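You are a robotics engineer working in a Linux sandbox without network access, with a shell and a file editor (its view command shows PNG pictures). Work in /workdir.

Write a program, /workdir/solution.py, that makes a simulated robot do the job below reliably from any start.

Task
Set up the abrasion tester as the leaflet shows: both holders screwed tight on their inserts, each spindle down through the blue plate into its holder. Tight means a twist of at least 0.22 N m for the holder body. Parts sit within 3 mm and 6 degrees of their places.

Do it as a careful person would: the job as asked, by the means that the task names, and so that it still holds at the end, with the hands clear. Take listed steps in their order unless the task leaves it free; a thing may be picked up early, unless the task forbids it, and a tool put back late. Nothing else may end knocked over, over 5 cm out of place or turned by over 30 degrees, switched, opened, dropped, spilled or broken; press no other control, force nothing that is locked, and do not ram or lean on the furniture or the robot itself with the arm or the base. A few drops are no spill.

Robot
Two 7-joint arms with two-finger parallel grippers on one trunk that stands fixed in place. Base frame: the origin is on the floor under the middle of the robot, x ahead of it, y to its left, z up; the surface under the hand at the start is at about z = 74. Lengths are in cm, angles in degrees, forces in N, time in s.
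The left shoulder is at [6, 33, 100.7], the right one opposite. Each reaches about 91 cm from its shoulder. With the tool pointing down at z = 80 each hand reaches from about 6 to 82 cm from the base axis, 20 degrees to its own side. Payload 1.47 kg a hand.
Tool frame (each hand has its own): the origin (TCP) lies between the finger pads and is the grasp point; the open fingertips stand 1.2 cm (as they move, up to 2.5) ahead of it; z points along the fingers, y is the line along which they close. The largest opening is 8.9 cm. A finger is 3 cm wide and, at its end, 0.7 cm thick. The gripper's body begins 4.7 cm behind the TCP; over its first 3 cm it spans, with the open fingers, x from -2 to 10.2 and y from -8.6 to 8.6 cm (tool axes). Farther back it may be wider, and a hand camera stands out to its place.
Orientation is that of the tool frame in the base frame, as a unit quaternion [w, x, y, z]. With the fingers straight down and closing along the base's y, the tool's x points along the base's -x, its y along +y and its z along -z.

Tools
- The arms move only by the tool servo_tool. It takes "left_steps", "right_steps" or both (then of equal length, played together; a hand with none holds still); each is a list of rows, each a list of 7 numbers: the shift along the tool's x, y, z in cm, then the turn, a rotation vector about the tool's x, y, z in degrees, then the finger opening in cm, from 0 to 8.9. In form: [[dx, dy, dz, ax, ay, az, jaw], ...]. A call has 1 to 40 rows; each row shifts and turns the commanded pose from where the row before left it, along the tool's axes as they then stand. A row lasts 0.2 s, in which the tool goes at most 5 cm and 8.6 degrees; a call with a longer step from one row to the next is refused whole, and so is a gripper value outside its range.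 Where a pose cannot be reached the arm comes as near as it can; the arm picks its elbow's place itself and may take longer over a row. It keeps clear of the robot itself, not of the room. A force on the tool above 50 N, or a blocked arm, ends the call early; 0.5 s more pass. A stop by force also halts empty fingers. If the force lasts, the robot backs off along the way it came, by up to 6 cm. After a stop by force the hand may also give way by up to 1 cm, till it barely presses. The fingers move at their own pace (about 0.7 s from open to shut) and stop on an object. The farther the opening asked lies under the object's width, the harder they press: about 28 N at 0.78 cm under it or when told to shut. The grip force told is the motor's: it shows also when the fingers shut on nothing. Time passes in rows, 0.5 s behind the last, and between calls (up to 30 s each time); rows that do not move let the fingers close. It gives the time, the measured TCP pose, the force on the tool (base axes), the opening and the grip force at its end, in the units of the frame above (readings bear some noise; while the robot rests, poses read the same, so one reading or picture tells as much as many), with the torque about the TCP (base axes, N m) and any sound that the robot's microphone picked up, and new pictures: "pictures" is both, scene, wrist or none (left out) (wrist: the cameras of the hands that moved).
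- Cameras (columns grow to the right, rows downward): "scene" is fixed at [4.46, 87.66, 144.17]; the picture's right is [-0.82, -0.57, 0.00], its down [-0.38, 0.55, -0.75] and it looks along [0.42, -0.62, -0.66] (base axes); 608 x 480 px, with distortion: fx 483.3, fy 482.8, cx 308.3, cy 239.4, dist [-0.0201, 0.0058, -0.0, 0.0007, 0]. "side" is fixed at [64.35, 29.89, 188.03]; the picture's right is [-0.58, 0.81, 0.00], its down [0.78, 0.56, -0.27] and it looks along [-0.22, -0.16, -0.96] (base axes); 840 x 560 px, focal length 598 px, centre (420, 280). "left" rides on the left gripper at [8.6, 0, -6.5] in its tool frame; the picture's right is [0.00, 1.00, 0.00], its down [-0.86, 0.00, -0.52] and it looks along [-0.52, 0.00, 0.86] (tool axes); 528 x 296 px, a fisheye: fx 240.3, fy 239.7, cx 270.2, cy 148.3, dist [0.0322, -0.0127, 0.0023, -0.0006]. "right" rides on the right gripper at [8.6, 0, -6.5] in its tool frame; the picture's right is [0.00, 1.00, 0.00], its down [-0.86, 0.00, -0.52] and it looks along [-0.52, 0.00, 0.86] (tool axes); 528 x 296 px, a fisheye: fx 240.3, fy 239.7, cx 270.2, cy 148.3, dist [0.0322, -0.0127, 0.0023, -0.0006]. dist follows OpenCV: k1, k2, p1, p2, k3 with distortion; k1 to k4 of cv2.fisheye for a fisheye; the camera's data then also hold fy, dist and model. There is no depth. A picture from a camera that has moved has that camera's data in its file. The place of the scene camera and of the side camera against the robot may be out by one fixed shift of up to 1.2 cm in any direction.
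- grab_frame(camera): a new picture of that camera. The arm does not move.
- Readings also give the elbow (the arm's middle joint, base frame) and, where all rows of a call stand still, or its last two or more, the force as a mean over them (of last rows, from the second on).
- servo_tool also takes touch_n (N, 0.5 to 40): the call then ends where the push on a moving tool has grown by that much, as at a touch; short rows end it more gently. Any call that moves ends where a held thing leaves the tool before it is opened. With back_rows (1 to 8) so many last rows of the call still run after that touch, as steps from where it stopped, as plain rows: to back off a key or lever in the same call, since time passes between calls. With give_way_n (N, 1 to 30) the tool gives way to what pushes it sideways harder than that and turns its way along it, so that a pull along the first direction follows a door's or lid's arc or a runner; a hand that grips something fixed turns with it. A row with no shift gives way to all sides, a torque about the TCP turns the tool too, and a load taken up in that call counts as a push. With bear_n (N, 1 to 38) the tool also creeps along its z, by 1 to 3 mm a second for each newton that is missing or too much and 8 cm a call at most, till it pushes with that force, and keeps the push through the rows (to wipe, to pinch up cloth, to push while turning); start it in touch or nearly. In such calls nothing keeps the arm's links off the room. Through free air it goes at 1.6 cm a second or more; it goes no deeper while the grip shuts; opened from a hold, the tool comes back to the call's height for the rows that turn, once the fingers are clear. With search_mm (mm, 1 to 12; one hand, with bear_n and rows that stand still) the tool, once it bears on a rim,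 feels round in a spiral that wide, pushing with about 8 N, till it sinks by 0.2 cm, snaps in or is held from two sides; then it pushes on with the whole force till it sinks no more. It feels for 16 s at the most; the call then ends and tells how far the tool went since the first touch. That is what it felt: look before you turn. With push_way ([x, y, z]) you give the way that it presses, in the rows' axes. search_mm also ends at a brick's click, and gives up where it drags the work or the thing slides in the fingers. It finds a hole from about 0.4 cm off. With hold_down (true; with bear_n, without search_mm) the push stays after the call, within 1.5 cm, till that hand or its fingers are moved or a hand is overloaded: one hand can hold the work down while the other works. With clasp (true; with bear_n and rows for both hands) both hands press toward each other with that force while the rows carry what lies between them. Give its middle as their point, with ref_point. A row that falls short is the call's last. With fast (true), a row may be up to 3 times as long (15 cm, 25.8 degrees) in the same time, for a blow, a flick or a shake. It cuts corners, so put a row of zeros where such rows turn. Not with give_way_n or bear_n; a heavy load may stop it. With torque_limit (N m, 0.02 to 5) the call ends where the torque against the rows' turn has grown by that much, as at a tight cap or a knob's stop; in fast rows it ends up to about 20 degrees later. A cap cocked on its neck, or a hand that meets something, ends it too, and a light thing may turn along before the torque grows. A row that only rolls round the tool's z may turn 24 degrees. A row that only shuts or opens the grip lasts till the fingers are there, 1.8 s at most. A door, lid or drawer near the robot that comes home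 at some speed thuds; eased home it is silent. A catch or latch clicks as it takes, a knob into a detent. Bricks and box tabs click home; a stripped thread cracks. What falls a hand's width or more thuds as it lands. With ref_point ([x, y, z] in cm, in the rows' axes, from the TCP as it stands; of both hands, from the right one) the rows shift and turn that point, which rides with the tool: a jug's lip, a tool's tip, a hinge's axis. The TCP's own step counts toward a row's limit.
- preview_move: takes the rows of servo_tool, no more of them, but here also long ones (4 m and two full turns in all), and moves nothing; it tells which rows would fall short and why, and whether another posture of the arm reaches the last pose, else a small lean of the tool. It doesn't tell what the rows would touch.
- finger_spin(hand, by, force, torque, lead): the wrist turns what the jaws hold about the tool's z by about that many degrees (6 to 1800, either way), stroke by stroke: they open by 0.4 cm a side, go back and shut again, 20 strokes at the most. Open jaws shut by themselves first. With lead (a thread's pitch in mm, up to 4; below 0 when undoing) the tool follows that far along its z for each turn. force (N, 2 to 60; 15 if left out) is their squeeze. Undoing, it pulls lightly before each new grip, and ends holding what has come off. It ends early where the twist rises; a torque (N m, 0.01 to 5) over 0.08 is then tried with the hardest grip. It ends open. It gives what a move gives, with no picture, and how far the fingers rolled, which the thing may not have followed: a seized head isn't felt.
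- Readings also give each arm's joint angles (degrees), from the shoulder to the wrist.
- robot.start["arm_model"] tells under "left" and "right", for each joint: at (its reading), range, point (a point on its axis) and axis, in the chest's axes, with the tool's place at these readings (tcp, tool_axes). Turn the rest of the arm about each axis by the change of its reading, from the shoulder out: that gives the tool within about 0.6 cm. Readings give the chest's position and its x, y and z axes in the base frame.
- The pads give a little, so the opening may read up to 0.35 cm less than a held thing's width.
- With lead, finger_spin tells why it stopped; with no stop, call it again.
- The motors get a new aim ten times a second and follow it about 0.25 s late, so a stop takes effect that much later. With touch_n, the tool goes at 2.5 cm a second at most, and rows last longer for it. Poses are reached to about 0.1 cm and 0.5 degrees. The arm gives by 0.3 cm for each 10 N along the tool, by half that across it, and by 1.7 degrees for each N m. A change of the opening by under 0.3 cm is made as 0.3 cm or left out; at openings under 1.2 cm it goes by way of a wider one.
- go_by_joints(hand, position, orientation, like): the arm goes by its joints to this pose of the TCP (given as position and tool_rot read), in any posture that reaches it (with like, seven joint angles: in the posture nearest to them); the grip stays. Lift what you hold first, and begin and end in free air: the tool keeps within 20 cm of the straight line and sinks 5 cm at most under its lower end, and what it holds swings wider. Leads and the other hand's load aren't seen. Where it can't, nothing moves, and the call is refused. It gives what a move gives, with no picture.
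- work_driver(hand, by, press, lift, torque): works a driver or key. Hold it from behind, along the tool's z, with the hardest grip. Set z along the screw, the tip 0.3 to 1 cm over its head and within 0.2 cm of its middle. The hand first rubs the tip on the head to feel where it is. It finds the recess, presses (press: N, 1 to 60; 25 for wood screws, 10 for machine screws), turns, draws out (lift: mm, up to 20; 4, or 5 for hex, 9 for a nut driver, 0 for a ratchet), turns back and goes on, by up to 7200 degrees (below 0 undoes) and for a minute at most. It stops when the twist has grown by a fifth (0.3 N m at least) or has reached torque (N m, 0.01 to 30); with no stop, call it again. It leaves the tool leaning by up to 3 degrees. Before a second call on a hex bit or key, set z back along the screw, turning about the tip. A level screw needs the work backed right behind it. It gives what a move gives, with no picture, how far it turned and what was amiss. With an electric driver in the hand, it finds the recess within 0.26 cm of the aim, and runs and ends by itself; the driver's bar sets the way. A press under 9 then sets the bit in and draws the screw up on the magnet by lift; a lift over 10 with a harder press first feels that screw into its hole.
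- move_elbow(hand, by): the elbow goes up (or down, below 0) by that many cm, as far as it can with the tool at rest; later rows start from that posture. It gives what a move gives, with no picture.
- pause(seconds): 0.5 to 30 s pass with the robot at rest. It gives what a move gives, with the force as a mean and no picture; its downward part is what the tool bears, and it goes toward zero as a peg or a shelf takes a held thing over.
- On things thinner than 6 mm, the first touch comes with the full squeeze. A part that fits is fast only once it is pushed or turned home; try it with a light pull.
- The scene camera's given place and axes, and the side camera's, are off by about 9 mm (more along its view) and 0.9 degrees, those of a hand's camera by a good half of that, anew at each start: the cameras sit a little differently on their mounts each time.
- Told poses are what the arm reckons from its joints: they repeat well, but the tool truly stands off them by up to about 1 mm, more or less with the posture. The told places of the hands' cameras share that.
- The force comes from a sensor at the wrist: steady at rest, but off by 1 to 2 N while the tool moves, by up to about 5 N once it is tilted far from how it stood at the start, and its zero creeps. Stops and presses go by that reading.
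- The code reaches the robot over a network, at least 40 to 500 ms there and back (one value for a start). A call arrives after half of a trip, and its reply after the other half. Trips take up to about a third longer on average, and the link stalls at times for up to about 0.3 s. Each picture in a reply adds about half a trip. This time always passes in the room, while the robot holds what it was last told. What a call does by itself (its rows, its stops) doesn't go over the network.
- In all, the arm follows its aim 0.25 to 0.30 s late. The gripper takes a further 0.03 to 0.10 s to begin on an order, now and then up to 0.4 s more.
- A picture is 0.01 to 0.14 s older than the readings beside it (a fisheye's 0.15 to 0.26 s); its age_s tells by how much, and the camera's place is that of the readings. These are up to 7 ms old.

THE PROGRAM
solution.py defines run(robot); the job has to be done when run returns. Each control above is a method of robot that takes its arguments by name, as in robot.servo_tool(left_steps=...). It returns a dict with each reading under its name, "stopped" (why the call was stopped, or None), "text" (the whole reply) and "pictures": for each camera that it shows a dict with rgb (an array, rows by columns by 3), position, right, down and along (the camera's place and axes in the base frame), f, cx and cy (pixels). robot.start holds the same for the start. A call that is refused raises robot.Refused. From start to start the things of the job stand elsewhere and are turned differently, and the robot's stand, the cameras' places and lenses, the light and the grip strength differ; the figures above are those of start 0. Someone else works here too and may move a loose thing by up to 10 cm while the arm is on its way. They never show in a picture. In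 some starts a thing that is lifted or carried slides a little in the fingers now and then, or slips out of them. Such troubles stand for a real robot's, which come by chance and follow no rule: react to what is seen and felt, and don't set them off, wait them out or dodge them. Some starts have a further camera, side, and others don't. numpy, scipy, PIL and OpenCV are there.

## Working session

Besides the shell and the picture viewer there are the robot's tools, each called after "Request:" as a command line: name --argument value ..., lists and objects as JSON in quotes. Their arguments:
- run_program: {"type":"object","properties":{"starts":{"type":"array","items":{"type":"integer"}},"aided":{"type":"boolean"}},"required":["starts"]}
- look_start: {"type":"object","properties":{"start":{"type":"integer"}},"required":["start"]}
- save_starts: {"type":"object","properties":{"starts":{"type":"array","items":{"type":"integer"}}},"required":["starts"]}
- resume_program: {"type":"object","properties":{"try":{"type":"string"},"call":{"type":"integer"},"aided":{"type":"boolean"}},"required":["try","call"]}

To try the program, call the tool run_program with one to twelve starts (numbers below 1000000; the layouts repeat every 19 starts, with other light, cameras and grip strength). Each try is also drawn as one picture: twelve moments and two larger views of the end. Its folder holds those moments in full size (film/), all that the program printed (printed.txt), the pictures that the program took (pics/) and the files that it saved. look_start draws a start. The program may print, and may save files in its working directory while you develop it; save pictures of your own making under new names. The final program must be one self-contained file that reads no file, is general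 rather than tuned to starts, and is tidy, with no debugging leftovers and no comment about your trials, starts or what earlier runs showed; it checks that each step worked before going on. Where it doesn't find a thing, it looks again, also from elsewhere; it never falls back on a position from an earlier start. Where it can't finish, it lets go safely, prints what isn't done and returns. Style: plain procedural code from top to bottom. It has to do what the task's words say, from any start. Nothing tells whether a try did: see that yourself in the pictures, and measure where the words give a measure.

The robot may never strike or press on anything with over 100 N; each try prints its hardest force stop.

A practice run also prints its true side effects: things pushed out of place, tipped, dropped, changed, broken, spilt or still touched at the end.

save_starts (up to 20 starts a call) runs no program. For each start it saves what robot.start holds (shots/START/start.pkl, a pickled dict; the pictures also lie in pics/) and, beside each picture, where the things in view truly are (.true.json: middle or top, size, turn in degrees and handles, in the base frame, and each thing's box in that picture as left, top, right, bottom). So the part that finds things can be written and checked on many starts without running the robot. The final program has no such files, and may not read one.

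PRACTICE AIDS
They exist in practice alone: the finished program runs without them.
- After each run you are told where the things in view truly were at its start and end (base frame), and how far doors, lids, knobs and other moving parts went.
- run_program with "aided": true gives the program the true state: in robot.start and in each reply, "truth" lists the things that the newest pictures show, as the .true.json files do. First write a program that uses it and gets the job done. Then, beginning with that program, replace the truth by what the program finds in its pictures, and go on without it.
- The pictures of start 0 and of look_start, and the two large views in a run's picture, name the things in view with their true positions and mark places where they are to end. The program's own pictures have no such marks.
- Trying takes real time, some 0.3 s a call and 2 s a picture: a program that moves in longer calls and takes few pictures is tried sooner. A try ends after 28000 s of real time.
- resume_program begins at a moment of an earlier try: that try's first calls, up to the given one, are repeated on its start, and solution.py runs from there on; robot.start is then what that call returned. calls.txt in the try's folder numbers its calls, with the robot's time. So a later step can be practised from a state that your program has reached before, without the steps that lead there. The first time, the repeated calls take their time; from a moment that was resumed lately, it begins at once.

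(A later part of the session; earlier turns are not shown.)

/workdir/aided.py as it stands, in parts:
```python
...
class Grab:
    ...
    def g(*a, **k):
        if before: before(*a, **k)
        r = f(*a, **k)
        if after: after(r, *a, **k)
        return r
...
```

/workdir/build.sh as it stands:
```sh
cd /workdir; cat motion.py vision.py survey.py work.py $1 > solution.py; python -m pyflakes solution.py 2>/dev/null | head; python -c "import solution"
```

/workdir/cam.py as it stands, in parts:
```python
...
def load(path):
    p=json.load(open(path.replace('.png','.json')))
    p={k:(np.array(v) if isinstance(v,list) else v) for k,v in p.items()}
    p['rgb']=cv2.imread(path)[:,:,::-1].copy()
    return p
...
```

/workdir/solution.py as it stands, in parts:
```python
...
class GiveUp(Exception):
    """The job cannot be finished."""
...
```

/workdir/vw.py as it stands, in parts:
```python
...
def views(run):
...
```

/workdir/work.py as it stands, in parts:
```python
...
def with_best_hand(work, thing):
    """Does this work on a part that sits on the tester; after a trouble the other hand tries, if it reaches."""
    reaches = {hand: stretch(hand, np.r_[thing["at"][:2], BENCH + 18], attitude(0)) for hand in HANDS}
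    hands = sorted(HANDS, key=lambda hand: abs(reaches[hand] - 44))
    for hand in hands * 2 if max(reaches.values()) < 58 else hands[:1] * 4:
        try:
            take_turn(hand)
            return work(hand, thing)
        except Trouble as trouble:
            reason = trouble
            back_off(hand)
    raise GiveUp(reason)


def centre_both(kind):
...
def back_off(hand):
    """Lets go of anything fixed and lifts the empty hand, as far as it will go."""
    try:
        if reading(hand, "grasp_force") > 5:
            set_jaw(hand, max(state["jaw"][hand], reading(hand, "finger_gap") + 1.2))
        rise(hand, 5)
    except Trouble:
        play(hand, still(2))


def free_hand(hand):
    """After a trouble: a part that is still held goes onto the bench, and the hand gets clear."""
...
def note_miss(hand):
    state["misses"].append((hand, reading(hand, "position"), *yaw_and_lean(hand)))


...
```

Request:
run_program --starts '[132,133,134,135,136,137,138,139,140,141,142,143]'

```text
start 132: the program ran to its end; ended at 1283 s after 626 calls; force stops 0; side effects: none; picture: runs/046_start132/film.png
truly, at the start (base frame, cm): abrasion tester base middle [46.3, 27.9, 79.4], turned 87.0 degrees; guide plate middle [63.8, 66.0, 75.6], turned -6.0 degrees; steel ball middle [72.6, -2.3, 74.9], turned 170.0 degrees; steel ball middle [60.9, 25.7, 74.9], turned 112.0 degrees; steel ball middle [43.1, -5.2, 74.9], turned 152.0 degrees; clamp ring middle [35.0, 56.1, 74.7], turned 36.0 degrees; specimen cup middle [37.3, 6.6, 74.7], turned 26.0 degrees; pressing insert middle [30.7, 22.2, 74.9], turned -25.0 degrees; spindle middle [56.0, -11.7, 79.4], turned -92.0 degrees; loading weight middle [35.8, -4.7, 75.3], turned 73.0 degrees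; clamp ring middle [38.2, 75.0, 74.7], turned -124.0 degrees; specimen cup middle [47.1, 5.8, 74.7], turned 86.0 degrees; pressing insert middle [63.8, -17.9, 74.9], turned -135.0 degrees; spindle middle [55.9, -16.3, 79.4], turned -92.0 degrees; loading weight middle [47.8, -14.0, 75.3], turned -53.0 degrees; holder body middle [29.9, -19.0, 75.6], turned 8.0 degrees
truly, at the end (base frame, cm): abrasion tester base middle [46.3, 27.9, 79.4], turned 87.0 degrees; guide plate middle [45.4, 27.8, 85.2], turned 87.0 degrees; steel ball middle [50.2, 27.6, 82.6], turned -161.0 degrees; steel ball middle [41.3, 39.5, 82.6], turned 112.0 degrees; steel ball middle [40.0, 17.0, 82.6], turned 171.0 degrees; clamp ring middle [47.9, 20.0, 78.1], turned -14.0 degrees; specimen cup middle [47.9, 19.9, 79.5], turned 176.0 degrees; pressing insert middle [48.8, 35.5, 80.0], turned 72.0 degrees; spindle middle [48.7, 35.5, 86.5], turned -52.0 degrees; loading weight middle [47.9, 19.9, 89.2], turned 103.0 degrees; clamp ring middle [48.8, 35.6, 78.1], turned -174.0 degrees; specimen cup middle [48.8, 35.5, 79.5], turned 163.0 degrees; pressing insert middle [47.9, 20.0, 80.0], turned -96.0 degrees; spindle middle [47.8, 19.9, 86.5], turned -71.0 degrees; loading weight middle [48.7, 35.6, 89.2], turned -23.0 degrees; holder body middle [48.8, 35.5, 81.2], turned 107.0 degrees

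start 133: the program ran to its end; ended at 1307 s after 655 calls; force stops 0; side effects: none; picture: runs/046_start133/film.png
truly, at the start (base frame, cm): abrasion tester base middle [54.7, 18.5, 79.4], turned -176.0 degrees; guide plate middle [64.1, 45.0, 75.6], turned -96.0 degrees; steel ball middle [58.1, 1.4, 74.9], turned 122.0 degrees; steel ball middle [46.3, -20.2, 74.9], turned -3.0 degrees; steel ball middle [46.8, -24.1, 74.9], turned -76.0 degrees; clamp ring middle [43.1, 41.0, 74.7], turned 9.0 degrees; specimen cup middle [49.3, 0.4, 74.7], turned 82.0 degrees; pressing insert middle [40.1, 3.1, 74.9], turned -174.0 degrees; spindle middle [68.4, -17.7, 79.4], turned -89.0 degrees; loading weight middle [58.7, -7.5, 75.3], turned 131.0 degrees; clamp ring middle [46.0, 59.9, 74.7], turned -123.0 degrees; specimen cup middle [49.6, -7.8, 74.7], turned 16.0 degrees; pressing insert middle [65.5, 3.7, 74.9], turned -72.0 degrees; spindle middle [68.5, -22.3, 79.4], turned -89.0 degrees; loading weight middle [38.0, -5.9, 75.3], turned 62.0 degrees; holder body middle [39.2, -24.9, 75.6], turned 97.0 degrees
truly, at the end (base frame, cm): abrasion tester base middle [54.7, 18.5, 79.4], turned -176.0 degrees; guide plate middle [54.7, 17.7, 85.2], turned -175.0 degrees; steel ball middle [54.4, 22.5, 82.6], turned 141.0 degrees; steel ball middle [66.2, 13.6, 82.6], turned 27.0 degrees; steel ball middle [43.9, 12.0, 82.6], turned -146.0 degrees; clamp ring middle [46.8, 20.0, 78.1], turned -20.0 degrees; specimen cup middle [62.3, 21.1, 79.5], turned 104.0 degrees; pressing insert middle [46.7, 19.9, 80.0], turned -58.0 degrees; spindle middle [62.3, 21.2, 86.5], turned -59.0 degrees; loading weight middle [62.3, 21.2, 89.2], turned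 161.0 degrees; clamp ring middle [62.4, 21.2, 78.1], turned -160.0 degrees; specimen cup middle [46.7, 20.0, 79.5], turned -180.0 degrees; pressing insert middle [62.4, 21.1, 80.0], turned -2.0 degrees; spindle middle [46.8, 20.0, 86.5], turned -79.0 degrees; loading weight middle [46.7, 20.0, 89.2], turned 92.0 degrees; holder body middle [62.3, 21.1, 81.2], turned -178.0 degrees

start 134: the program ran to its end; ended at 1459 s after 658 calls; force stops 0; side effects: none; picture: runs/046_start134/film.png
truly, at the start (base frame, cm): abrasion tester base middle [60.0, 26.9, 79.4], turned -179.0 degrees; guide plate middle [73.5, 58.9, 75.6], turned -21.0 degrees; steel ball middle [70.6, 7.0, 74.9], turned -56.0 degrees; steel ball middle [78.2, 10.3, 74.9], turned 122.0 degrees; steel ball middle [66.1, 3.4, 74.9], turned -36.0 degrees; clamp ring middle [49.7, 45.3, 74.7], turned -82.0 degrees; specimen cup middle [81.0, -16.9, 74.7], turned -177.0 degrees; pressing insert middle [55.3, 12.1, 74.9], turned -176.0 degrees; spindle middle [73.5, -13.2, 79.4], turned -90.0 degrees; loading weight middle [47.8, 10.7, 75.3], turned -120.0 degrees; clamp ring middle [45.9, 68.8, 74.7], turned -44.0 degrees; specimen cup middle [51.8, -17.5, 74.7], turned 154.0 degrees; pressing insert middle [71.4, -24.7, 74.9], turned -46.0 degrees; spindle middle [73.5, -17.8, 79.4], turned -90.0 degrees; loading weight middle [65.0, -14.0, 75.3], turned 173.0 degrees; holder body middle [45.7, -6.3, 75.6], turned 3.0 degrees
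truly, at the end (base frame, cm): abrasion tester base middle [60.0, 26.9, 79.4], turned -179.0 degrees; guide plate middle [60.0, 26.0, 85.2], turned -178.0 degrees; steel ball middle [60.0, 30.9, 82.6], turned -36.0 degrees; steel ball middle [71.4, 21.5, 82.6], turned 112.0 degrees; steel ball middle [49.0, 21.0, 82.6], turned -4.0 degrees; clamp ring middle [52.2, 28.8, 78.1], turned -102.0 degrees; specimen cup middle [52.1, 28.8, 79.5], turned -47.0 degrees; pressing insert middle [67.8, 29.1, 80.0], turned -52.0 degrees; spindle middle [67.8, 29.1, 86.5], turned -60.0 degrees; loading weight middle [52.1, 28.8, 89.2], turned -69.0 degrees; clamp ring middle [67.8, 29.1, 78.1], turned -95.0 degrees; specimen cup middle [67.8, 29.1, 79.5], turned -150.0 degrees; pressing insert middle [52.1, 28.8, 80.0], turned 120.0 degrees; spindle middle [52.2, 28.8, 86.5], turned -50.0 degrees; loading weight middle [67.8, 29.1, 89.2], turned -147.0 degrees; holder body middle [52.1, 28.8, 81.2], turned 54.0 degrees

start 135: the program ran to its end; ended at 1284 s after 648 calls; force stops 0; side effects: none; picture: runs/046_start135/film.png
truly, at the start (base frame, cm): abrasion tester base middle [43.7, 26.1, 79.4], turned -90.0 degrees; guide plate middle [56.3, 63.1, 75.6], turned -83.0 degrees; steel ball middle [63.2, 16.1, 74.9], turned -110.0 degrees; steel ball middle [66.8, 1.3, 74.9], turned -136.0 degrees; steel ball middle [65.2, -5.7, 74.9], turned 46.0 degrees; clamp ring middle [34.7, 53.0, 74.7], turned -108.0 degrees; specimen cup middle [28.8, 40.1, 74.7], turned 157.0 degrees; pressing insert middle [49.0, -7.6, 74.9], turned -38.0 degrees; spindle middle [58.5, -8.2, 79.4], turned -90.0 degrees; loading weight middle [59.1, 28.5, 75.3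], turned -46.0 degrees; clamp ring middle [39.1, 70.5, 74.7], turned -93.0 degrees; specimen cup middle [28.3, 25.0, 74.7], turned -151.0 degrees; pressing insert middle [42.1, -6.7, 74.9], turned -162.0 degrees; spindle middle [58.5, -12.8, 79.4], turned -90.0 degrees; loading weight middle [32.3, -8.3, 75.3], turned -75.0 degrees; holder body middle [39.8, 2.7, 75.6], turned 121.0 degrees
truly, at the end (base frame, cm): abrasion tester base middle [43.7, 26.1, 79.4], turned -90.0 degrees; guide plate middle [44.6, 26.1, 85.2], turned -90.0 degrees; steel ball middle [39.6, 25.9, 82.6], turned 41.0 degrees; steel ball middle [49.3, 37.3, 82.6], turned -136.0 degrees; steel ball middle [49.5, 15.0, 82.6], turned 85.0 degrees; clamp ring middle [41.6, 33.8, 78.1], turned -129.0 degrees; specimen cup middle [41.7, 33.8, 79.5], turned 93.0 degrees; pressing insert middle [41.7, 18.1, 80.0], turned 40.0 degrees; spindle middle [41.7, 33.9, 86.5], turned 0.0 degrees; loading weight middle [41.6, 33.8, 89.2], turned -7.0 degrees; clamp ring middle [41.8, 18.3, 78.1], turned -163.0 degrees; specimen cup middle [41.7, 18.1, 79.5], turned 67.0 degrees; pressing insert middle [41.7, 33.9, 80.0], turned -68.0 degrees; spindle middle [41.7, 18.2, 86.5], turned -90.0 degrees; loading weight middle [41.7, 18.2, 89.2], turned -35.0 degrees; holder body middle [41.7, 33.8, 81.2], turned -165.0 degrees

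start 136: the program ran to its end; ended at 1367 s after 665 calls; force stops 0; side effects: none; picture: runs/046_start136/film.png
truly, at the start (base frame, cm): abrasion tester base middle [56.0, 12.2, 79.4], turned -88.0 degrees; guide plate middle [71.8, 51.3, 75.6], turned 75.0 degrees; steel ball middle [59.1, -17.9, 74.9], turned 165.0 degrees; steel ball middle [45.3, -26.9, 74.9], turned 178.0 degrees; steel ball middle [74.8, 14.9, 74.9], turned 101.0 degrees; clamp ring middle [49.6, 36.4, 74.7], turned -92.0 degrees; specimen cup middle [50.0, -13.9, 74.7], turned 89.0 degrees; pressing insert middle [51.0, -27.3, 74.9], turned -65.0 degrees; spindle middle [72.2, -25.7, 79.4], turned -97.0 degrees; loading weight middle [75.9, -39.5, 75.3], turned -21.0 degrees; clamp ring middle [46.9, 59.3, 74.7], turned 75.0 degrees; specimen cup middle [59.6, -23.3, 74.7], turned -82.0 degrees; pressing insert middle [73.4, 6.8, 74.9], turned -136.0 degrees; spindle middle [71.6, -30.3, 79.4], turned -97.0 degrees; loading weight middle [67.1, -38.5, 75.3], turned 46.0 degrees; holder body middle [40.4, 4.4, 75.6], turned -80.0 degrees
truly, at the end (base frame, cm): abrasion tester base middle [56.0, 12.2, 79.4], turned -88.0 degrees; guide plate middle [56.9, 12.1, 85.2], turned -88.0 degrees; steel ball middle [62.1, 1.2, 82.6], turned -143.0 degrees; steel ball middle [61.2, 23.6, 82.6], turned 91.0 degrees; clamp ring middle [53.8, 20.0, 78.1], turned -112.0 degrees; specimen cup middle [53.7, 19.8, 79.5], turned -125.0 degrees; pressing insert middle [54.2, 4.2, 80.0], turned -3.0 degrees; spindle middle [53.7, 19.8, 86.5], turned -58.0 degrees; loading weight middle [53.7, 19.9, 89.2], turned 38.0 degrees; clamp ring middle [54.3, 4.3, 78.1],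 turned 6.0 degrees; specimen cup middle [54.2, 4.3, 79.5], turned -129.0 degrees; pressing insert middle [53.8, 19.8, 80.0], turned -58.0 degrees; spindle middle [54.3, 4.3, 86.5], turned -88.0 degrees; loading weight middle [54.2, 4.3, 89.2], turned 66.0 degrees; holder body middle [53.7, 19.8, 81.2], turned -2.0 degrees; holder body middle [54.2, 4.3, 81.2], turned 28.0 degrees

start 137: the program ran to its end; ended at 1513 s after 716 calls; force stops 0; side effects: none; picture: runs/046_start137/film.png
truly, at the start (base frame, cm): abrasion tester base middle [53.0, 22.0, 79.4], turned -90.0 degrees; guide plate middle [64.7, 61.6, 75.6], turned -97.0 degrees; steel ball middle [54.3, -11.4, 74.9], turned 78.0 degrees; steel ball middle [64.9, -11.7, 74.9], turned 80.0 degrees; steel ball middle [48.1, -26.4, 74.9], turned -138.0 degrees; clamp ring middle [47.0, 50.4, 74.7], turned -100.0 degrees; specimen cup middle [42.3, 0.5, 74.7], turned 43.0 degrees; pressing insert middle [43.8, -15.5, 74.9], turned -64.0 degrees; spindle middle [76.2, -13.3, 79.4], turned -92.0 degrees; loading weight middle [51.0, -3.3, 75.3], turned 72.0 degrees; clamp ring middle [43.6, 68.6, 74.7], turned 92.0 degrees; specimen cup middle [42.0, -26.9, 74.7], turned 9.0 degrees; pressing insert middle [38.6, 9.8, 74.9], turned -15.0 degrees; spindle middle [76.0, -17.9, 79.4], turned -92.0 degrees; loading weight middle [59.4, -0.3, 75.3], turned -34.0 degrees; holder body middle [67.9, -19.1, 75.6], turned 172.0 degrees
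truly, at the end (base frame, cm): abrasion tester base middle [53.0, 22.0, 79.4], turned -90.0 degrees; guide plate middle [53.9, 22.1, 85.2], turned -90.0 degrees; steel ball middle [58.8, 33.1, 82.6], turned 118.0 degrees; steel ball middle [49.1, 22.0, 82.6], turned 110.0 degrees; steel ball middle [58.7, 10.9, 82.6], turned -78.0 degrees; clamp ring middle [51.1, 29.8, 78.1], turned -130.0 degrees; specimen cup middle [51.1, 29.9, 79.5], turned -180.0 degrees; pressing insert middle [51.1, 29.9, 80.0], turned 22.0 degrees; spindle middle [51.1, 29.9, 86.5], turned -62.0 degrees; loading weight middle [51.0, 14.2, 89.2], turned 93.0 degrees; clamp ring middle [51.0, 14.2, 78.1], turned 23.0 degrees; specimen cup middle [51.0, 14.3, 79.5], turned 11.0 degrees; pressing insert middle [51.0, 14.2, 80.0], turned 26.0 degrees; spindle middle [51.0, 14.3, 86.5], turned -52.0 degrees; loading weight middle [51.0, 29.9, 89.2], turned 22.0 degrees; holder body middle [51.1, 29.9, 81.2], turned -124.0 degrees

start 138: the program ran to its end; ended at 1651 s after 677 calls; force stops 0; side effects: none; picture: runs/046_start138/film.png
truly, at the start (base frame, cm): abrasion tester base middle [54.2, 12.9, 79.4], turned -87.0 degrees; guide plate middle [71.2, 53.8, 75.6], turned 93.0 degrees; steel ball middle [69.9, -6.7, 74.9], turned 158.0 degrees; steel ball middle [70.2, 4.1, 74.9], turned -51.0 degrees; steel ball middle [38.8, -17.3, 74.9], turned -151.0 degrees; clamp ring middle [54.2, 40.2, 74.7], turned -89.0 degrees; specimen cup middle [44.2, -22.0, 74.7], turned -87.0 degrees; pressing insert middle [39.0, 19.7, 74.9], turned 12.0 degrees; spindle middle [61.0, -23.7, 79.4], turned -86.0 degrees; loading weight middle [51.3, -14.7, 75.3],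 turned -91.0 degrees; clamp ring middle [52.8, 57.4, 74.7], turned 34.0 degrees; specimen cup middle [39.1, -0.7, 74.7], turned -137.0 degrees; pressing insert middle [75.6, -17.2, 74.9], turned 143.0 degrees; spindle middle [61.4, -28.3, 79.4], turned -86.0 degrees; loading weight middle [87.5, -20.9, 75.3], turned -63.0 degrees; holder body middle [39.7, -32.3, 75.6], turned 151.0 degrees
truly, at the end (base frame, cm): abrasion tester base middle [54.2, 12.9, 79.4], turned -87.0 degrees; guide plate middle [55.1, 12.9, 85.2], turned -86.0 degrees; steel ball middle [50.2, 12.6, 82.6], turned -172.0 degrees; steel ball middle [60.5, 1.9, 82.6], turned -91.0 degrees; steel ball middle [59.4, 24.4, 82.6], turned -101.0 degrees; clamp ring middle [51.8, 20.5, 78.1], turned -120.0 degrees; specimen cup middle [52.7, 4.9, 79.5], turned -34.0 degrees; pressing insert middle [51.7, 20.5, 80.0], turned 35.0 degrees; spindle middle [51.7, 20.4, 86.5], turned -47.0 degrees; loading weight middle [52.7, 4.8, 89.2], turned -71.0 degrees; clamp ring middle [52.8, 5.0, 78.1], turned -26.0 degrees; specimen cup middle [51.7, 20.5, 79.5], turned -43.0 degrees; pressing insert middle [52.7, 4.8, 80.0], turned -126.0 degrees; spindle middle [52.7, 4.9, 86.5], turned 3.0 degrees; loading weight middle [51.7, 20.5, 89.2], turned -25.0 degrees; holder body middle [52.7, 4.9, 81.2], turned -108.0 degrees

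start 139: the program ran to its end; ended at 1574 s after 717 calls; force stops 0; side effects: none; picture: runs/046_start139/film.png
truly, at the start (base frame, cm): abrasion tester base middle [45.1, 23.0, 79.4], turned -85.0 degrees; guide plate middle [69.2, 59.8, 75.6], turned 41.0 degrees; steel ball middle [28.4, 3.8, 74.9], turned -42.0 degrees; steel ball middle [54.4, -5.1, 75.5], turned -108.0 degrees; steel ball middle [30.2, -28.5, 74.9], turned -25.0 degrees; clamp ring middle [36.3, 50.9, 74.7], turned 170.0 degrees; specimen cup middle [32.2, -2.3, 74.7], turned 117.0 degrees; pressing insert middle [45.4, -9.0, 74.9], turned 151.0 degrees; spindle middle [55.7, -10.5, 79.4], turned -94.0 degrees; loading weight middle [28.1, 12.1, 75.3], turned -129.0 degrees; clamp ring middle [31.6, 69.3, 74.7], turned -10.0 degrees; specimen cup middle [41.8, 1.1, 74.7], turned 1.0 degrees; pressing insert middle [26.0, -17.5, 74.9], turned 143.0 degrees; spindle middle [55.4, -15.1, 79.4], turned -94.0 degrees; loading weight middle [35.4, -13.0, 75.3], turned -90.0 degrees; holder body middle [44.6, -23.0, 75.6], turned 80.0 degrees
truly, at the end (base frame, cm): abrasion tester base middle [45.1, 23.0, 79.4], turned -85.0 degrees; guide plate middle [46.1, 23.0, 85.2], turned -85.0 degrees; steel ball middle [50.1, 34.6, 82.6], turned 14.0 degrees; steel ball middle [41.1, 22.8, 82.6], turned 176.0 degrees; steel ball middle [51.7, 12.2, 82.6], turned -25.0 degrees; clamp ring middle [42.5, 30.7, 78.1], turned 150.0 degrees; specimen cup middle [43.8, 15.0, 79.5], turned 175.0 degrees; pressing insert middle [43.8, 15.0, 80.0], turned -151.0 degrees; spindle middle [42.6, 30.5, 86.5], turned -54.0 degrees; loading weight middle [43.8, 15.1, 89.2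], turned -140.0 degrees; clamp ring middle [43.7, 15.1, 78.1], turned -91.0 degrees; specimen cup middle [42.6, 30.6, 79.5], turned 159.0 degrees; pressing insert middle [42.5, 30.6, 80.0], turned -90.0 degrees; spindle middle [43.8, 15.0, 86.5], turned -94.0 degrees; loading weight middle [42.6, 30.6, 89.2], turned -30.0 degrees; holder body middle [42.6, 30.6, 81.2], turned -171.0 degrees

start 140: the program ran to its end; ended at 1285 s after 669 calls; force stops 0; side effects: none; picture: runs/046_start140/film.png
truly, at the start (base frame, cm): abrasion tester base middle [49.1, 12.0, 79.4], turned 175.0 degrees; guide plate middle [67.1, 49.2, 75.6], turned 160.0 degrees; steel ball middle [39.1, -6.2, 74.9], turned -117.0 degrees; steel ball middle [38.6, -11.4, 74.9], turned 83.0 degrees; steel ball middle [34.5, -18.7, 74.9], turned 108.0 degrees; clamp ring middle [43.5, 35.5, 74.7], turned -4.0 degrees; specimen cup middle [48.6, -19.7, 74.7], turned 39.0 degrees; pressing insert middle [49.2, -38.5, 74.9], turned -98.0 degrees; spindle middle [63.9, -16.9, 79.4], turned -98.0 degrees; loading weight middle [81.9, -18.6, 75.3], turned 139.0 degrees; clamp ring middle [38.9, 56.6, 74.7], turned -91.0 degrees; specimen cup middle [54.1, -5.3, 74.7], turned 137.0 degrees; pressing insert middle [35.6, -35.1, 74.9], turned 173.0 degrees; spindle middle [63.3, -21.5, 79.4], turned -98.0 degrees; loading weight middle [49.7, -28.5, 75.3], turned -117.0 degrees; holder body middle [36.4, -25.3, 75.6], turned 77.0 degrees
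truly, at the end (base frame, cm): abrasion tester base middle [49.1, 12.0, 79.4], turned 175.0 degrees; guide plate middle [49.1, 11.2, 85.2], turned 175.0 degrees; steel ball middle [49.6, 16.0, 82.6], turned -78.0 degrees; steel ball middle [37.5, 7.4, 82.6], turned 103.0 degrees; steel ball middle [59.7, 5.2, 82.6], turned 136.0 degrees; clamp ring middle [57.1, 13.2, 78.1], turned -34.0 degrees; specimen cup middle [41.5, 14.7, 79.5], turned 126.0 degrees; pressing insert middle [57.1, 13.3, 80.0], turned 15.0 degrees; spindle middle [41.5, 14.8, 86.5], turned -98.0 degrees; loading weight middle [57.1, 13.4, 89.2], turned 149.0 degrees; clamp ring middle [41.6, 14.7, 78.1], turned -151.0 degrees; specimen cup middle [57.1, 13.4, 79.5], turned 180.0 degrees; pressing insert middle [41.5, 14.7, 80.0], turned -82.0 degrees; spindle middle [57.1, 13.4, 86.5], turned -69.0 degrees; loading weight middle [41.5, 14.7, 89.2], turned -78.0 degrees; holder body middle [57.1, 13.4, 81.2], turned 172.0 degrees

start 141: the program ran to its end; ended at 1702 s after 794 calls; force stops 0; side effects: none; picture: runs/046_start141/film.png
truly, at the start (base frame, cm): abrasion tester base middle [43.0, 12.0, 79.4], turned -90.0 degrees; guide plate middle [62.2, 48.9, 75.6], turned 179.0 degrees; steel ball middle [62.0, 8.2, 74.9], turned 44.0 degrees; steel ball middle [27.6, -17.0, 74.9], turned -174.0 degrees; steel ball middle [46.7, -20.9, 74.9], turned -89.0 degrees; clamp ring middle [35.1, 41.0, 74.7], turned 85.0 degrees; specimen cup middle [28.3, 22.7, 74.7], turned 94.0 degrees; pressing insert middle [28.6, 3.4, 74.9], turned -34.0 degrees; spindle middle [58.5, -23.2, 79.4], turned -90.0 degrees; loading weight middle [37.2, -9.9, 75.3], turned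 -66.0 degrees; clamp ring middle [37.3, 60.0, 74.7], turned 152.0 degrees; specimen cup middle [58.7, 0.2, 74.7], turned 129.0 degrees; pressing insert middle [40.4, -21.8, 74.9], turned 93.0 degrees; spindle middle [58.5, -27.8, 79.4], turned -90.0 degrees; loading weight middle [33.6, -17.9, 75.3], turned 170.0 degrees; holder body middle [48.1, -29.6, 75.6], turned -24.0 degrees
truly, at the end (base frame, cm): abrasion tester base middle [43.0, 12.0, 79.4], turned -90.0 degrees; guide plate middle [43.9, 12.0, 85.2], turned -90.0 degrees; steel ball middle [48.8, 23.2, 82.6], turned 119.0 degrees; steel ball middle [39.0, 12.0, 82.6], turned -174.0 degrees; steel ball middle [48.8, 0.9, 82.6], turned -50.0 degrees; clamp ring middle [41.1, 4.2, 78.1], turned -45.0 degrees; specimen cup middle [41.1, 19.8, 79.5], turned 149.0 degrees; pressing insert middle [41.0, 19.8, 80.0], turned 22.0 degrees; spindle middle [41.0, 4.2, 86.5], turned -100.0 degrees; loading weight middle [41.0, 19.8, 89.2], turned -16.0 degrees; clamp ring middle [41.0, 19.9, 78.1], turned 92.0 degrees; specimen cup middle [41.0, 4.2, 79.5], turned 150.0 degrees; pressing insert middle [41.0, 4.2, 80.0], turned 155.0 degrees; spindle middle [41.1, 19.9, 86.5], turned -40.0 degrees; loading weight middle [41.0, 4.2, 89.2], turned -172.0 degrees; holder body middle [41.0, 4.2, 81.2], turned 73.0 degrees

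start 142: the program ran to its end; ended at 1636 s after 802 calls; force stops 0; side effects: none; picture: runs/046_start142/film.png
truly, at the start (base frame, cm): abrasion tester base middle [36.3, 26.7, 79.4], turned -88.0 degrees; guide plate middle [52.1, 62.8, 75.6], turned -87.0 degrees; steel ball middle [52.6, 25.7, 74.9], turned 68.0 degrees; steel ball middle [23.8, -1.4, 74.9], turned -116.0 degrees; steel ball middle [23.4, 4.0, 74.9], turned -65.0 degrees; clamp ring middle [33.7, 51.7, 74.7], turned -96.0 degrees; specimen cup middle [24.0, -12.1, 74.7], turned -179.0 degrees; pressing insert middle [22.1, 24.8, 74.9], turned -12.0 degrees; spindle middle [52.6, -8.6, 79.4], turned -92.0 degrees; loading weight middle [32.9, -5.4, 75.3], turned -144.0 degrees; clamp ring middle [33.7, 72.8, 74.7], turned 163.0 degrees; specimen cup middle [35.3, -25.5, 74.7], turned 61.0 degrees; pressing insert middle [60.6, -4.9, 74.9], turned -24.0 degrees; spindle middle [52.5, -13.2, 79.4], turned -92.0 degrees; loading weight middle [45.1, -21.7, 75.3], turned -27.0 degrees; holder body middle [42.3, 3.6, 75.6], turned 104.0 degrees
truly, at the end (base frame, cm): abrasion tester base middle [36.3, 26.7, 79.4], turned -88.0 degrees; guide plate middle [37.2, 26.7, 85.2], turned -88.0 degrees; steel ball middle [42.4, 15.8, 82.6], turned -107.0 degrees; steel ball middle [32.2, 26.6, 82.6], turned -65.0 degrees; clamp ring middle [34.1, 34.4, 78.1], turned -127.0 degrees; specimen cup middle [34.5, 18.8, 79.5], turned -85.0 degrees; pressing insert middle [34.0, 34.4, 80.0], turned 0.0 degrees; spindle middle [34.1, 34.4, 86.5], turned -51.0 degrees; loading weight middle [34.6, 18.8, 89.2], turned -135.0 degrees; clamp ring middle [34.6, 18.8, 78.1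], turned 123.0 degrees; specimen cup middle [34.0, 34.4, 79.5], turned -174.0 degrees; pressing insert middle [34.6, 18.8, 80.0], turned 59.0 degrees; spindle middle [34.6, 18.8, 86.5], turned -92.0 degrees; loading weight middle [34.1, 34.4, 89.2], turned 26.0 degrees; holder body middle [34.5, 18.8, 81.2], turned 165.0 degrees; holder body middle [34.0, 34.4, 81.2], turned 152.0 degrees

start 143: the program ran to its end; ended at 1425 s after 699 calls; force stops 0; side effects: none; picture: runs/046_start143/film.png
truly, at the start (base frame, cm): abrasion tester base middle [53.0, 17.0, 79.4], turned -90.0 degrees; guide plate middle [72.5, 58.5, 75.6], turned -157.0 degrees; steel ball middle [70.0, -4.3, 75.5], turned -98.0 degrees; steel ball middle [78.0, -23.8, 74.9], turned -131.0 degrees; steel ball middle [57.3, -25.4, 74.9], turned -166.0 degrees; clamp ring middle [44.4, 44.8, 74.7], turned -148.0 degrees; specimen cup middle [68.4, 21.1, 74.7], turned -43.0 degrees; pressing insert middle [38.5, 3.0, 74.9], turned 9.0 degrees; spindle middle [68.4, -14.0, 79.4], turned -89.0 degrees; loading weight middle [37.7, 15.5, 75.3], turned -71.0 degrees; clamp ring middle [46.2, 63.7, 74.7], turned -4.0 degrees; specimen cup middle [65.5, -31.7, 74.7], turned 170.0 degrees; pressing insert middle [57.9, -8.6, 74.9], turned 130.0 degrees; spindle middle [68.4, -18.6, 79.4], turned -89.0 degrees; loading weight middle [55.5, -31.0, 75.3], turned -179.0 degrees; holder body middle [47.4, -29.5, 75.6], turned -46.0 degrees
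truly, at the end (base frame, cm): abrasion tester base middle [53.0, 17.0, 79.4], turned -90.0 degrees; guide plate middle [54.0, 17.0, 85.2], turned -90.0 degrees; steel ball middle [58.6, 28.2, 82.6], turned -76.0 degrees; steel ball middle [49.1, 16.9, 82.6], turned -91.0 degrees; steel ball middle [58.7, 5.7, 82.6], turned -166.0 degrees; clamp ring middle [51.0, 9.1, 78.1], turned -144.0 degrees; specimen cup middle [51.1, 24.8, 79.5], turned -5.0 degrees; pressing insert middle [51.0, 24.7, 80.0], turned 49.0 degrees; spindle middle [51.1, 24.8, 86.5], turned -59.0 degrees; loading weight middle [51.0, 24.8, 89.2], turned 77.0 degrees; clamp ring middle [51.0, 24.8, 78.1], turned -43.0 degrees; specimen cup middle [51.0, 9.2, 79.5], turned -173.0 degrees; pressing insert middle [51.0, 9.2, 80.0], turned -173.0 degrees; spindle middle [51.0, 9.2, 86.5], turned -90.0 degrees; loading weight middle [51.0, 9.2, 89.2], turned -140.0 degrees; holder body middle [51.0, 9.2, 81.2], turned 29.0 degrees
```

```bash
cd /workdir; ls runs/046_start142 runs/046_start142/film | head -40 | tr '\n' ' '; echo; cat runs/046_*/printed.txt | head; cat > z12.py <<'E'
import numpy as np
# base x,y,yaw | plate x,y | balls | parts on the discs (rings, cups, inserts, bodies, spindles, weights), from the run reports
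D={132:((46.3,27.9,87),(45.4,27.8),[(50.2,27.6),(41.3,39.5),(40.0,17.0)],[(47.9,20.0),(47.9,19.9),(48.8,35.5),(48.7,35.5),(48.8,35.6),(47.8,19.9),(48.7,35.6)]),
133:((54.7,18.5,-176),(54.7,17.7),[(54.4,22.5),(66.2,13.6),(43.9,12.0)],[(46.8,20.0),(62.3,21.1),(46.7,19.9),(62.3,21.2),(62.4,21.2),(46.7,20.0),(62.4,21.1)]),
134:((60.0,26.9,-179),(60.0,26.0),[(60.0,30.9),(71.4,21.5),(49.0,21.0)],[(52.2,28.8),(52.1,28.8),(67.8,29.1)]),
135:((43.7,26.1,-90),(44.6,26.1),[(39.6,25.9),(49.3,37.3),(49.5,15.0)],[(41.6,33.8),(41.7,33.8),(41.7,18.1),(41.7,33.9),(41.8,18.3),(41.7,18.2)]),
136:((56.0,12.2,-88),(56.9,12.1),[(62.1,1.2),(61.2,23.6)],[(53.8,20.0),(53.7,19.8),(54.2,4.2),(53.7,19.9),(54.3,4.3),(54.2,4.3),(53.8,19.8)]),
137:((53.0,22.0,-90),(53.9,22.1),[(58.8,33.1),(49.1,22.0),(58.7,10.9)],[(51.1,29.8),(51.1,29.9),(51.0,14.2),(51.0,14.3),(51.0,29.9)]),
138:((54.2,12.9,-87),(55.1,12.9),[(50.2,12.6),(60.5,1.9),(59.4,24.4)],[(51.8,20.5),(52.7,4.9),(51.7,20.5),(51.7,20.4),(52.7,4.8),(52.8,5.0)]),
139:((45.1,23.0,-85),(46.1,23.0),[(50.1,34.6),(41.1,22.8),(51.7,12.2)],[(42.5,30.7),(43.8,15.0),(42.6,30.5),(43.8,15.1),(43.7,15.1),(42.6,30.6),(42.5,30.6)]),
140:((49.1,12.0,175),(49.1,11.2),[(49.6,16.0),(37.5,7.4),(59.7,5.2)],[(57.1,13.2),(41.5,14.7),(57.1,13.3),(41.5,14.8),(57.1,13.4),(41.6,14.7)]),
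141:((43.0,12.0,-90),(43.9,12.0),[(48.8,23.2),(39.0,12.0),(48.8,0.9)],[(41.1,4.2),(41.1,19.8),(41.0,19.8),(41.0,4.2),(41.0,19.9),(41.1,19.9)]),
142:((36.3,26.7,-88),(37.2,26.7),[(42.4,15.8),(32.2,26.6)],[(34.1,34.4),(34.5,18.8),(34.0,34.4),(34.6,18.8)]),
143:((53.0,17.0,-90),(54.0,17.0),[(58.6,28.2),(49.1,16.9),(58.7,5.7)],[(51.0,9.1),(51.1,24.8),(51.0,24.7),(51.0,24.8),(51.0,9.2)])}
for k,(b,p,balls,parts) in D.items():
    c,s=np.cos(np.radians(b[2])),np.sin(np.radians(b[2])); R=np.array([[c,-s],[s,c]])
    off=lambda q,spots:min(np.linalg.norm(R@np.array(d)+b[:2]-q) for d in spots)
    print(k,'plate %.2f'%off(p,[(0,.9)]),'balls %.2f'%max(off(q,[(11.2,5.7),(-11.2,5.7),(0,-4)]) for q in balls),'on discs %.2f'%max(off(q,[(7.8,-2),(-7.8,-2)]) for q in parts))
E
python z12.py
```

```text
runs/046_start142: calls.txt film film.png pics printed.txt solution.py  runs/046_start142/film: 00_0s.png 01_39s.png 02_98s.png 03_168s.png 04_265s.png 05_373s.png 06_581s.png 07_802s.png 08_987s.png 09_1158s.png 10_1425s.png 11_1636s.png 
132 plate 0.15 balls 0.16 on discs 0.14
133 plate 0.12 balls 0.07 on discs 0.17
134 plate 0.02 balls 0.15 on discs 0.08
135 plate 0.00 balls 0.22 on discs 0.20
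136 plate 0.13 balls 0.11 on discs 0.15
137 plate 0.10 balls 0.14 on discs 0.14
138 plate 0.05 balls 0.12 on discs 0.22
139 plate 0.13 balls 0.30 on discs 0.20
140 plate 0.12 balls 0.16 on discs 0.13
141 plate 0.00 balls 0.14 on discs 0.14
142 plate 0.03 balls 0.11 on discs 0.08
143 plate 0.10 balls 0.14 on discs 0.10
```

View /workdir/runs/046_start142/film.png

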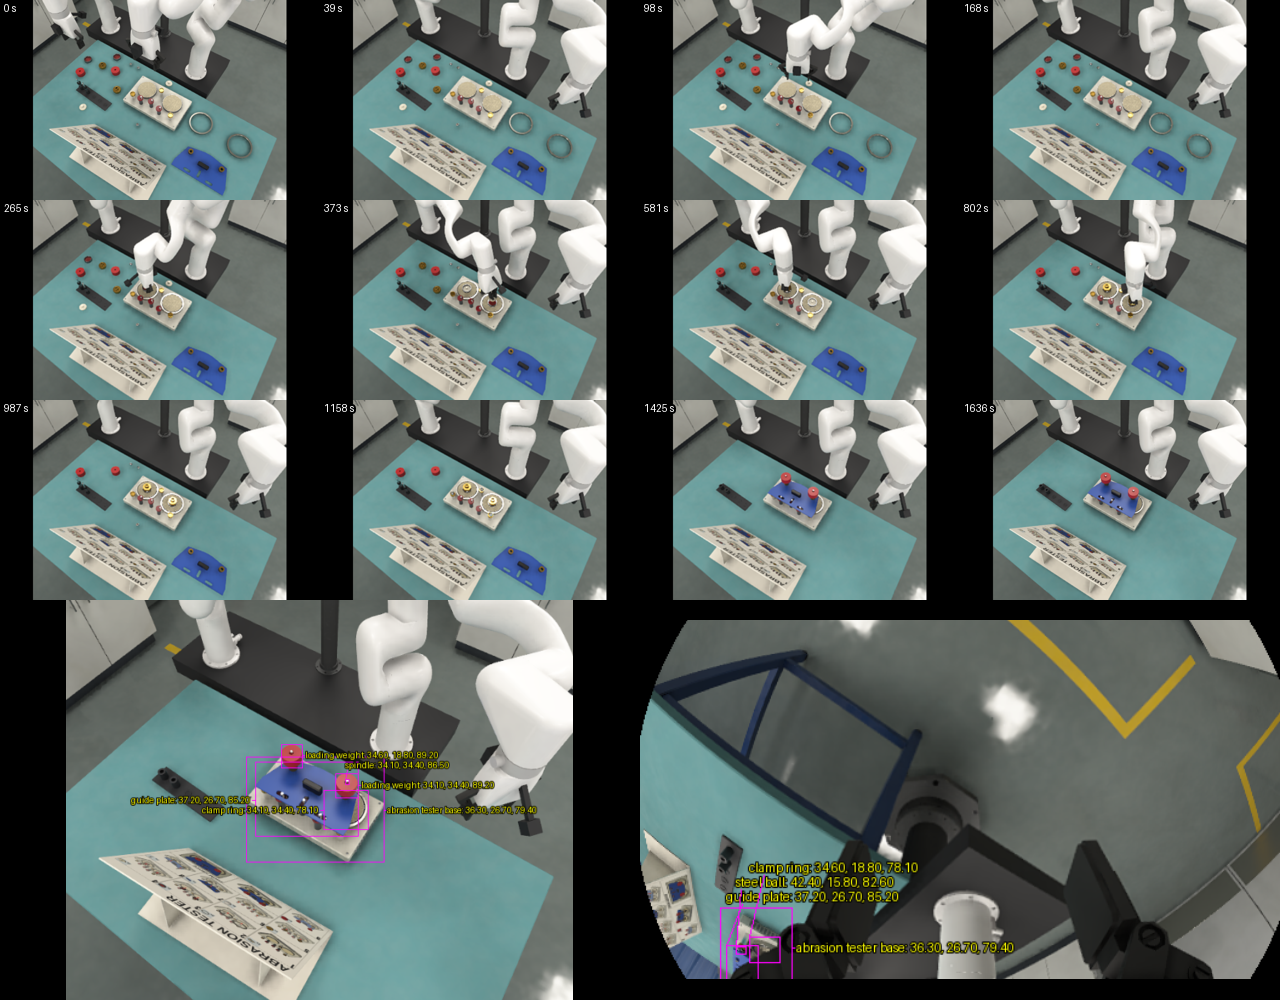

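```bash
cd /workdir; cat > z13.py <<'E'
import glob, pickle, numpy as np, collections
from scipy.optimize import least_squares
rows=collections.defaultdict(list)
for f in sorted(glob.glob('runs/04[235]_*/views.pkl')):
    last=None
    with open(f,'rb') as h:
        while True:
            try: last=pickle.load(h)
            except Exception: break
    T=last['truth']; g=lambda n:[t['centre'] for t in T if t['name']==n]
    b=[t for t in T if t['name']=='abrasion tester base'][0]
    balls=[c for c in g('steel ball') if abs(c[2]-82.6)<.15]
    if balls: rows[int(f.split('start')[1].split('/')[0])%19].append((b,g('clamp ring'),balls))
out=[]
for k,runs in rows.items():
    def at(b,yaw,d):
        c,s=np.cos(np.radians(yaw)),np.sin(np.radians(yaw)); return np.array([[c,-s],[s,c]])@d+b['centre'][:2]
    def offs(b,yaw,P,S): return [min((p[:2]-at(b,yaw,np.array(d)) for d in S),key=np.linalg.norm) for p in np.array(P)]
    B=[(11.2,5.7),(-11.2,5.7),(0,-4)]
    for b,r,balls in runs:
        ys=b['yaw']+np.linspace(-.5,.5,11)
        y=min(ys,key=lambda y:np.sum(np.square(offs(b,y,r,[(7.8,-2),(-7.8,-2)])))*3+np.sum(np.square(offs(b,y,balls,B))))
        out+=[np.linalg.norm(o) for o in offs(b,y,balls,B)]
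print(len(out), np.percentile(out,[10,50,90,97,100]).round(2))
E
python z13.py
python - <<'E'
w=open('/workdir/work.py').read()
a='''    except Trouble:
        note_miss(hand)
        free_hand(hand)
    return False
'''
assert w.count(a)==1
w=w.replace(a,'''    except Trouble as trouble:
        print(f"Looking again because {trouble}.")
        note_miss(hand)
        free_hand(hand)
    return False
''')
a='''            reason = trouble
            back_off(hand)
    raise GiveUp(reason)
'''
assert w.count(a)==1
w=w.replace(a,'''            print(f"Starting over because {trouble}.")
            back_off(hand)
    raise GiveUp(f"one {thing['kind']} could not be finished in its place")
''')
open('/workdir/work.py','w').write(w)
E
sh build.sh aided.py; python mock.py | tail -2; sh build.sh; diff solution.py old/clean046.py; cp solution.py old/clean047.py
```

```text
105 [0.04 0.11 0.16 0.19 0.21]
325 0 GIVEUP one weight could not be finished in its place

1554c1554
<             print(f"Starting over because {trouble}.")
---
>             reason = trouble
1556c1556
<     raise GiveUp(f"one {thing['kind']} could not be finished in its place")
---
>     raise GiveUp(reason)
1632,1633c1632
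<     except Trouble as trouble:
<         print(f"Looking again because {trouble}.")
---
>     except Trouble:
```

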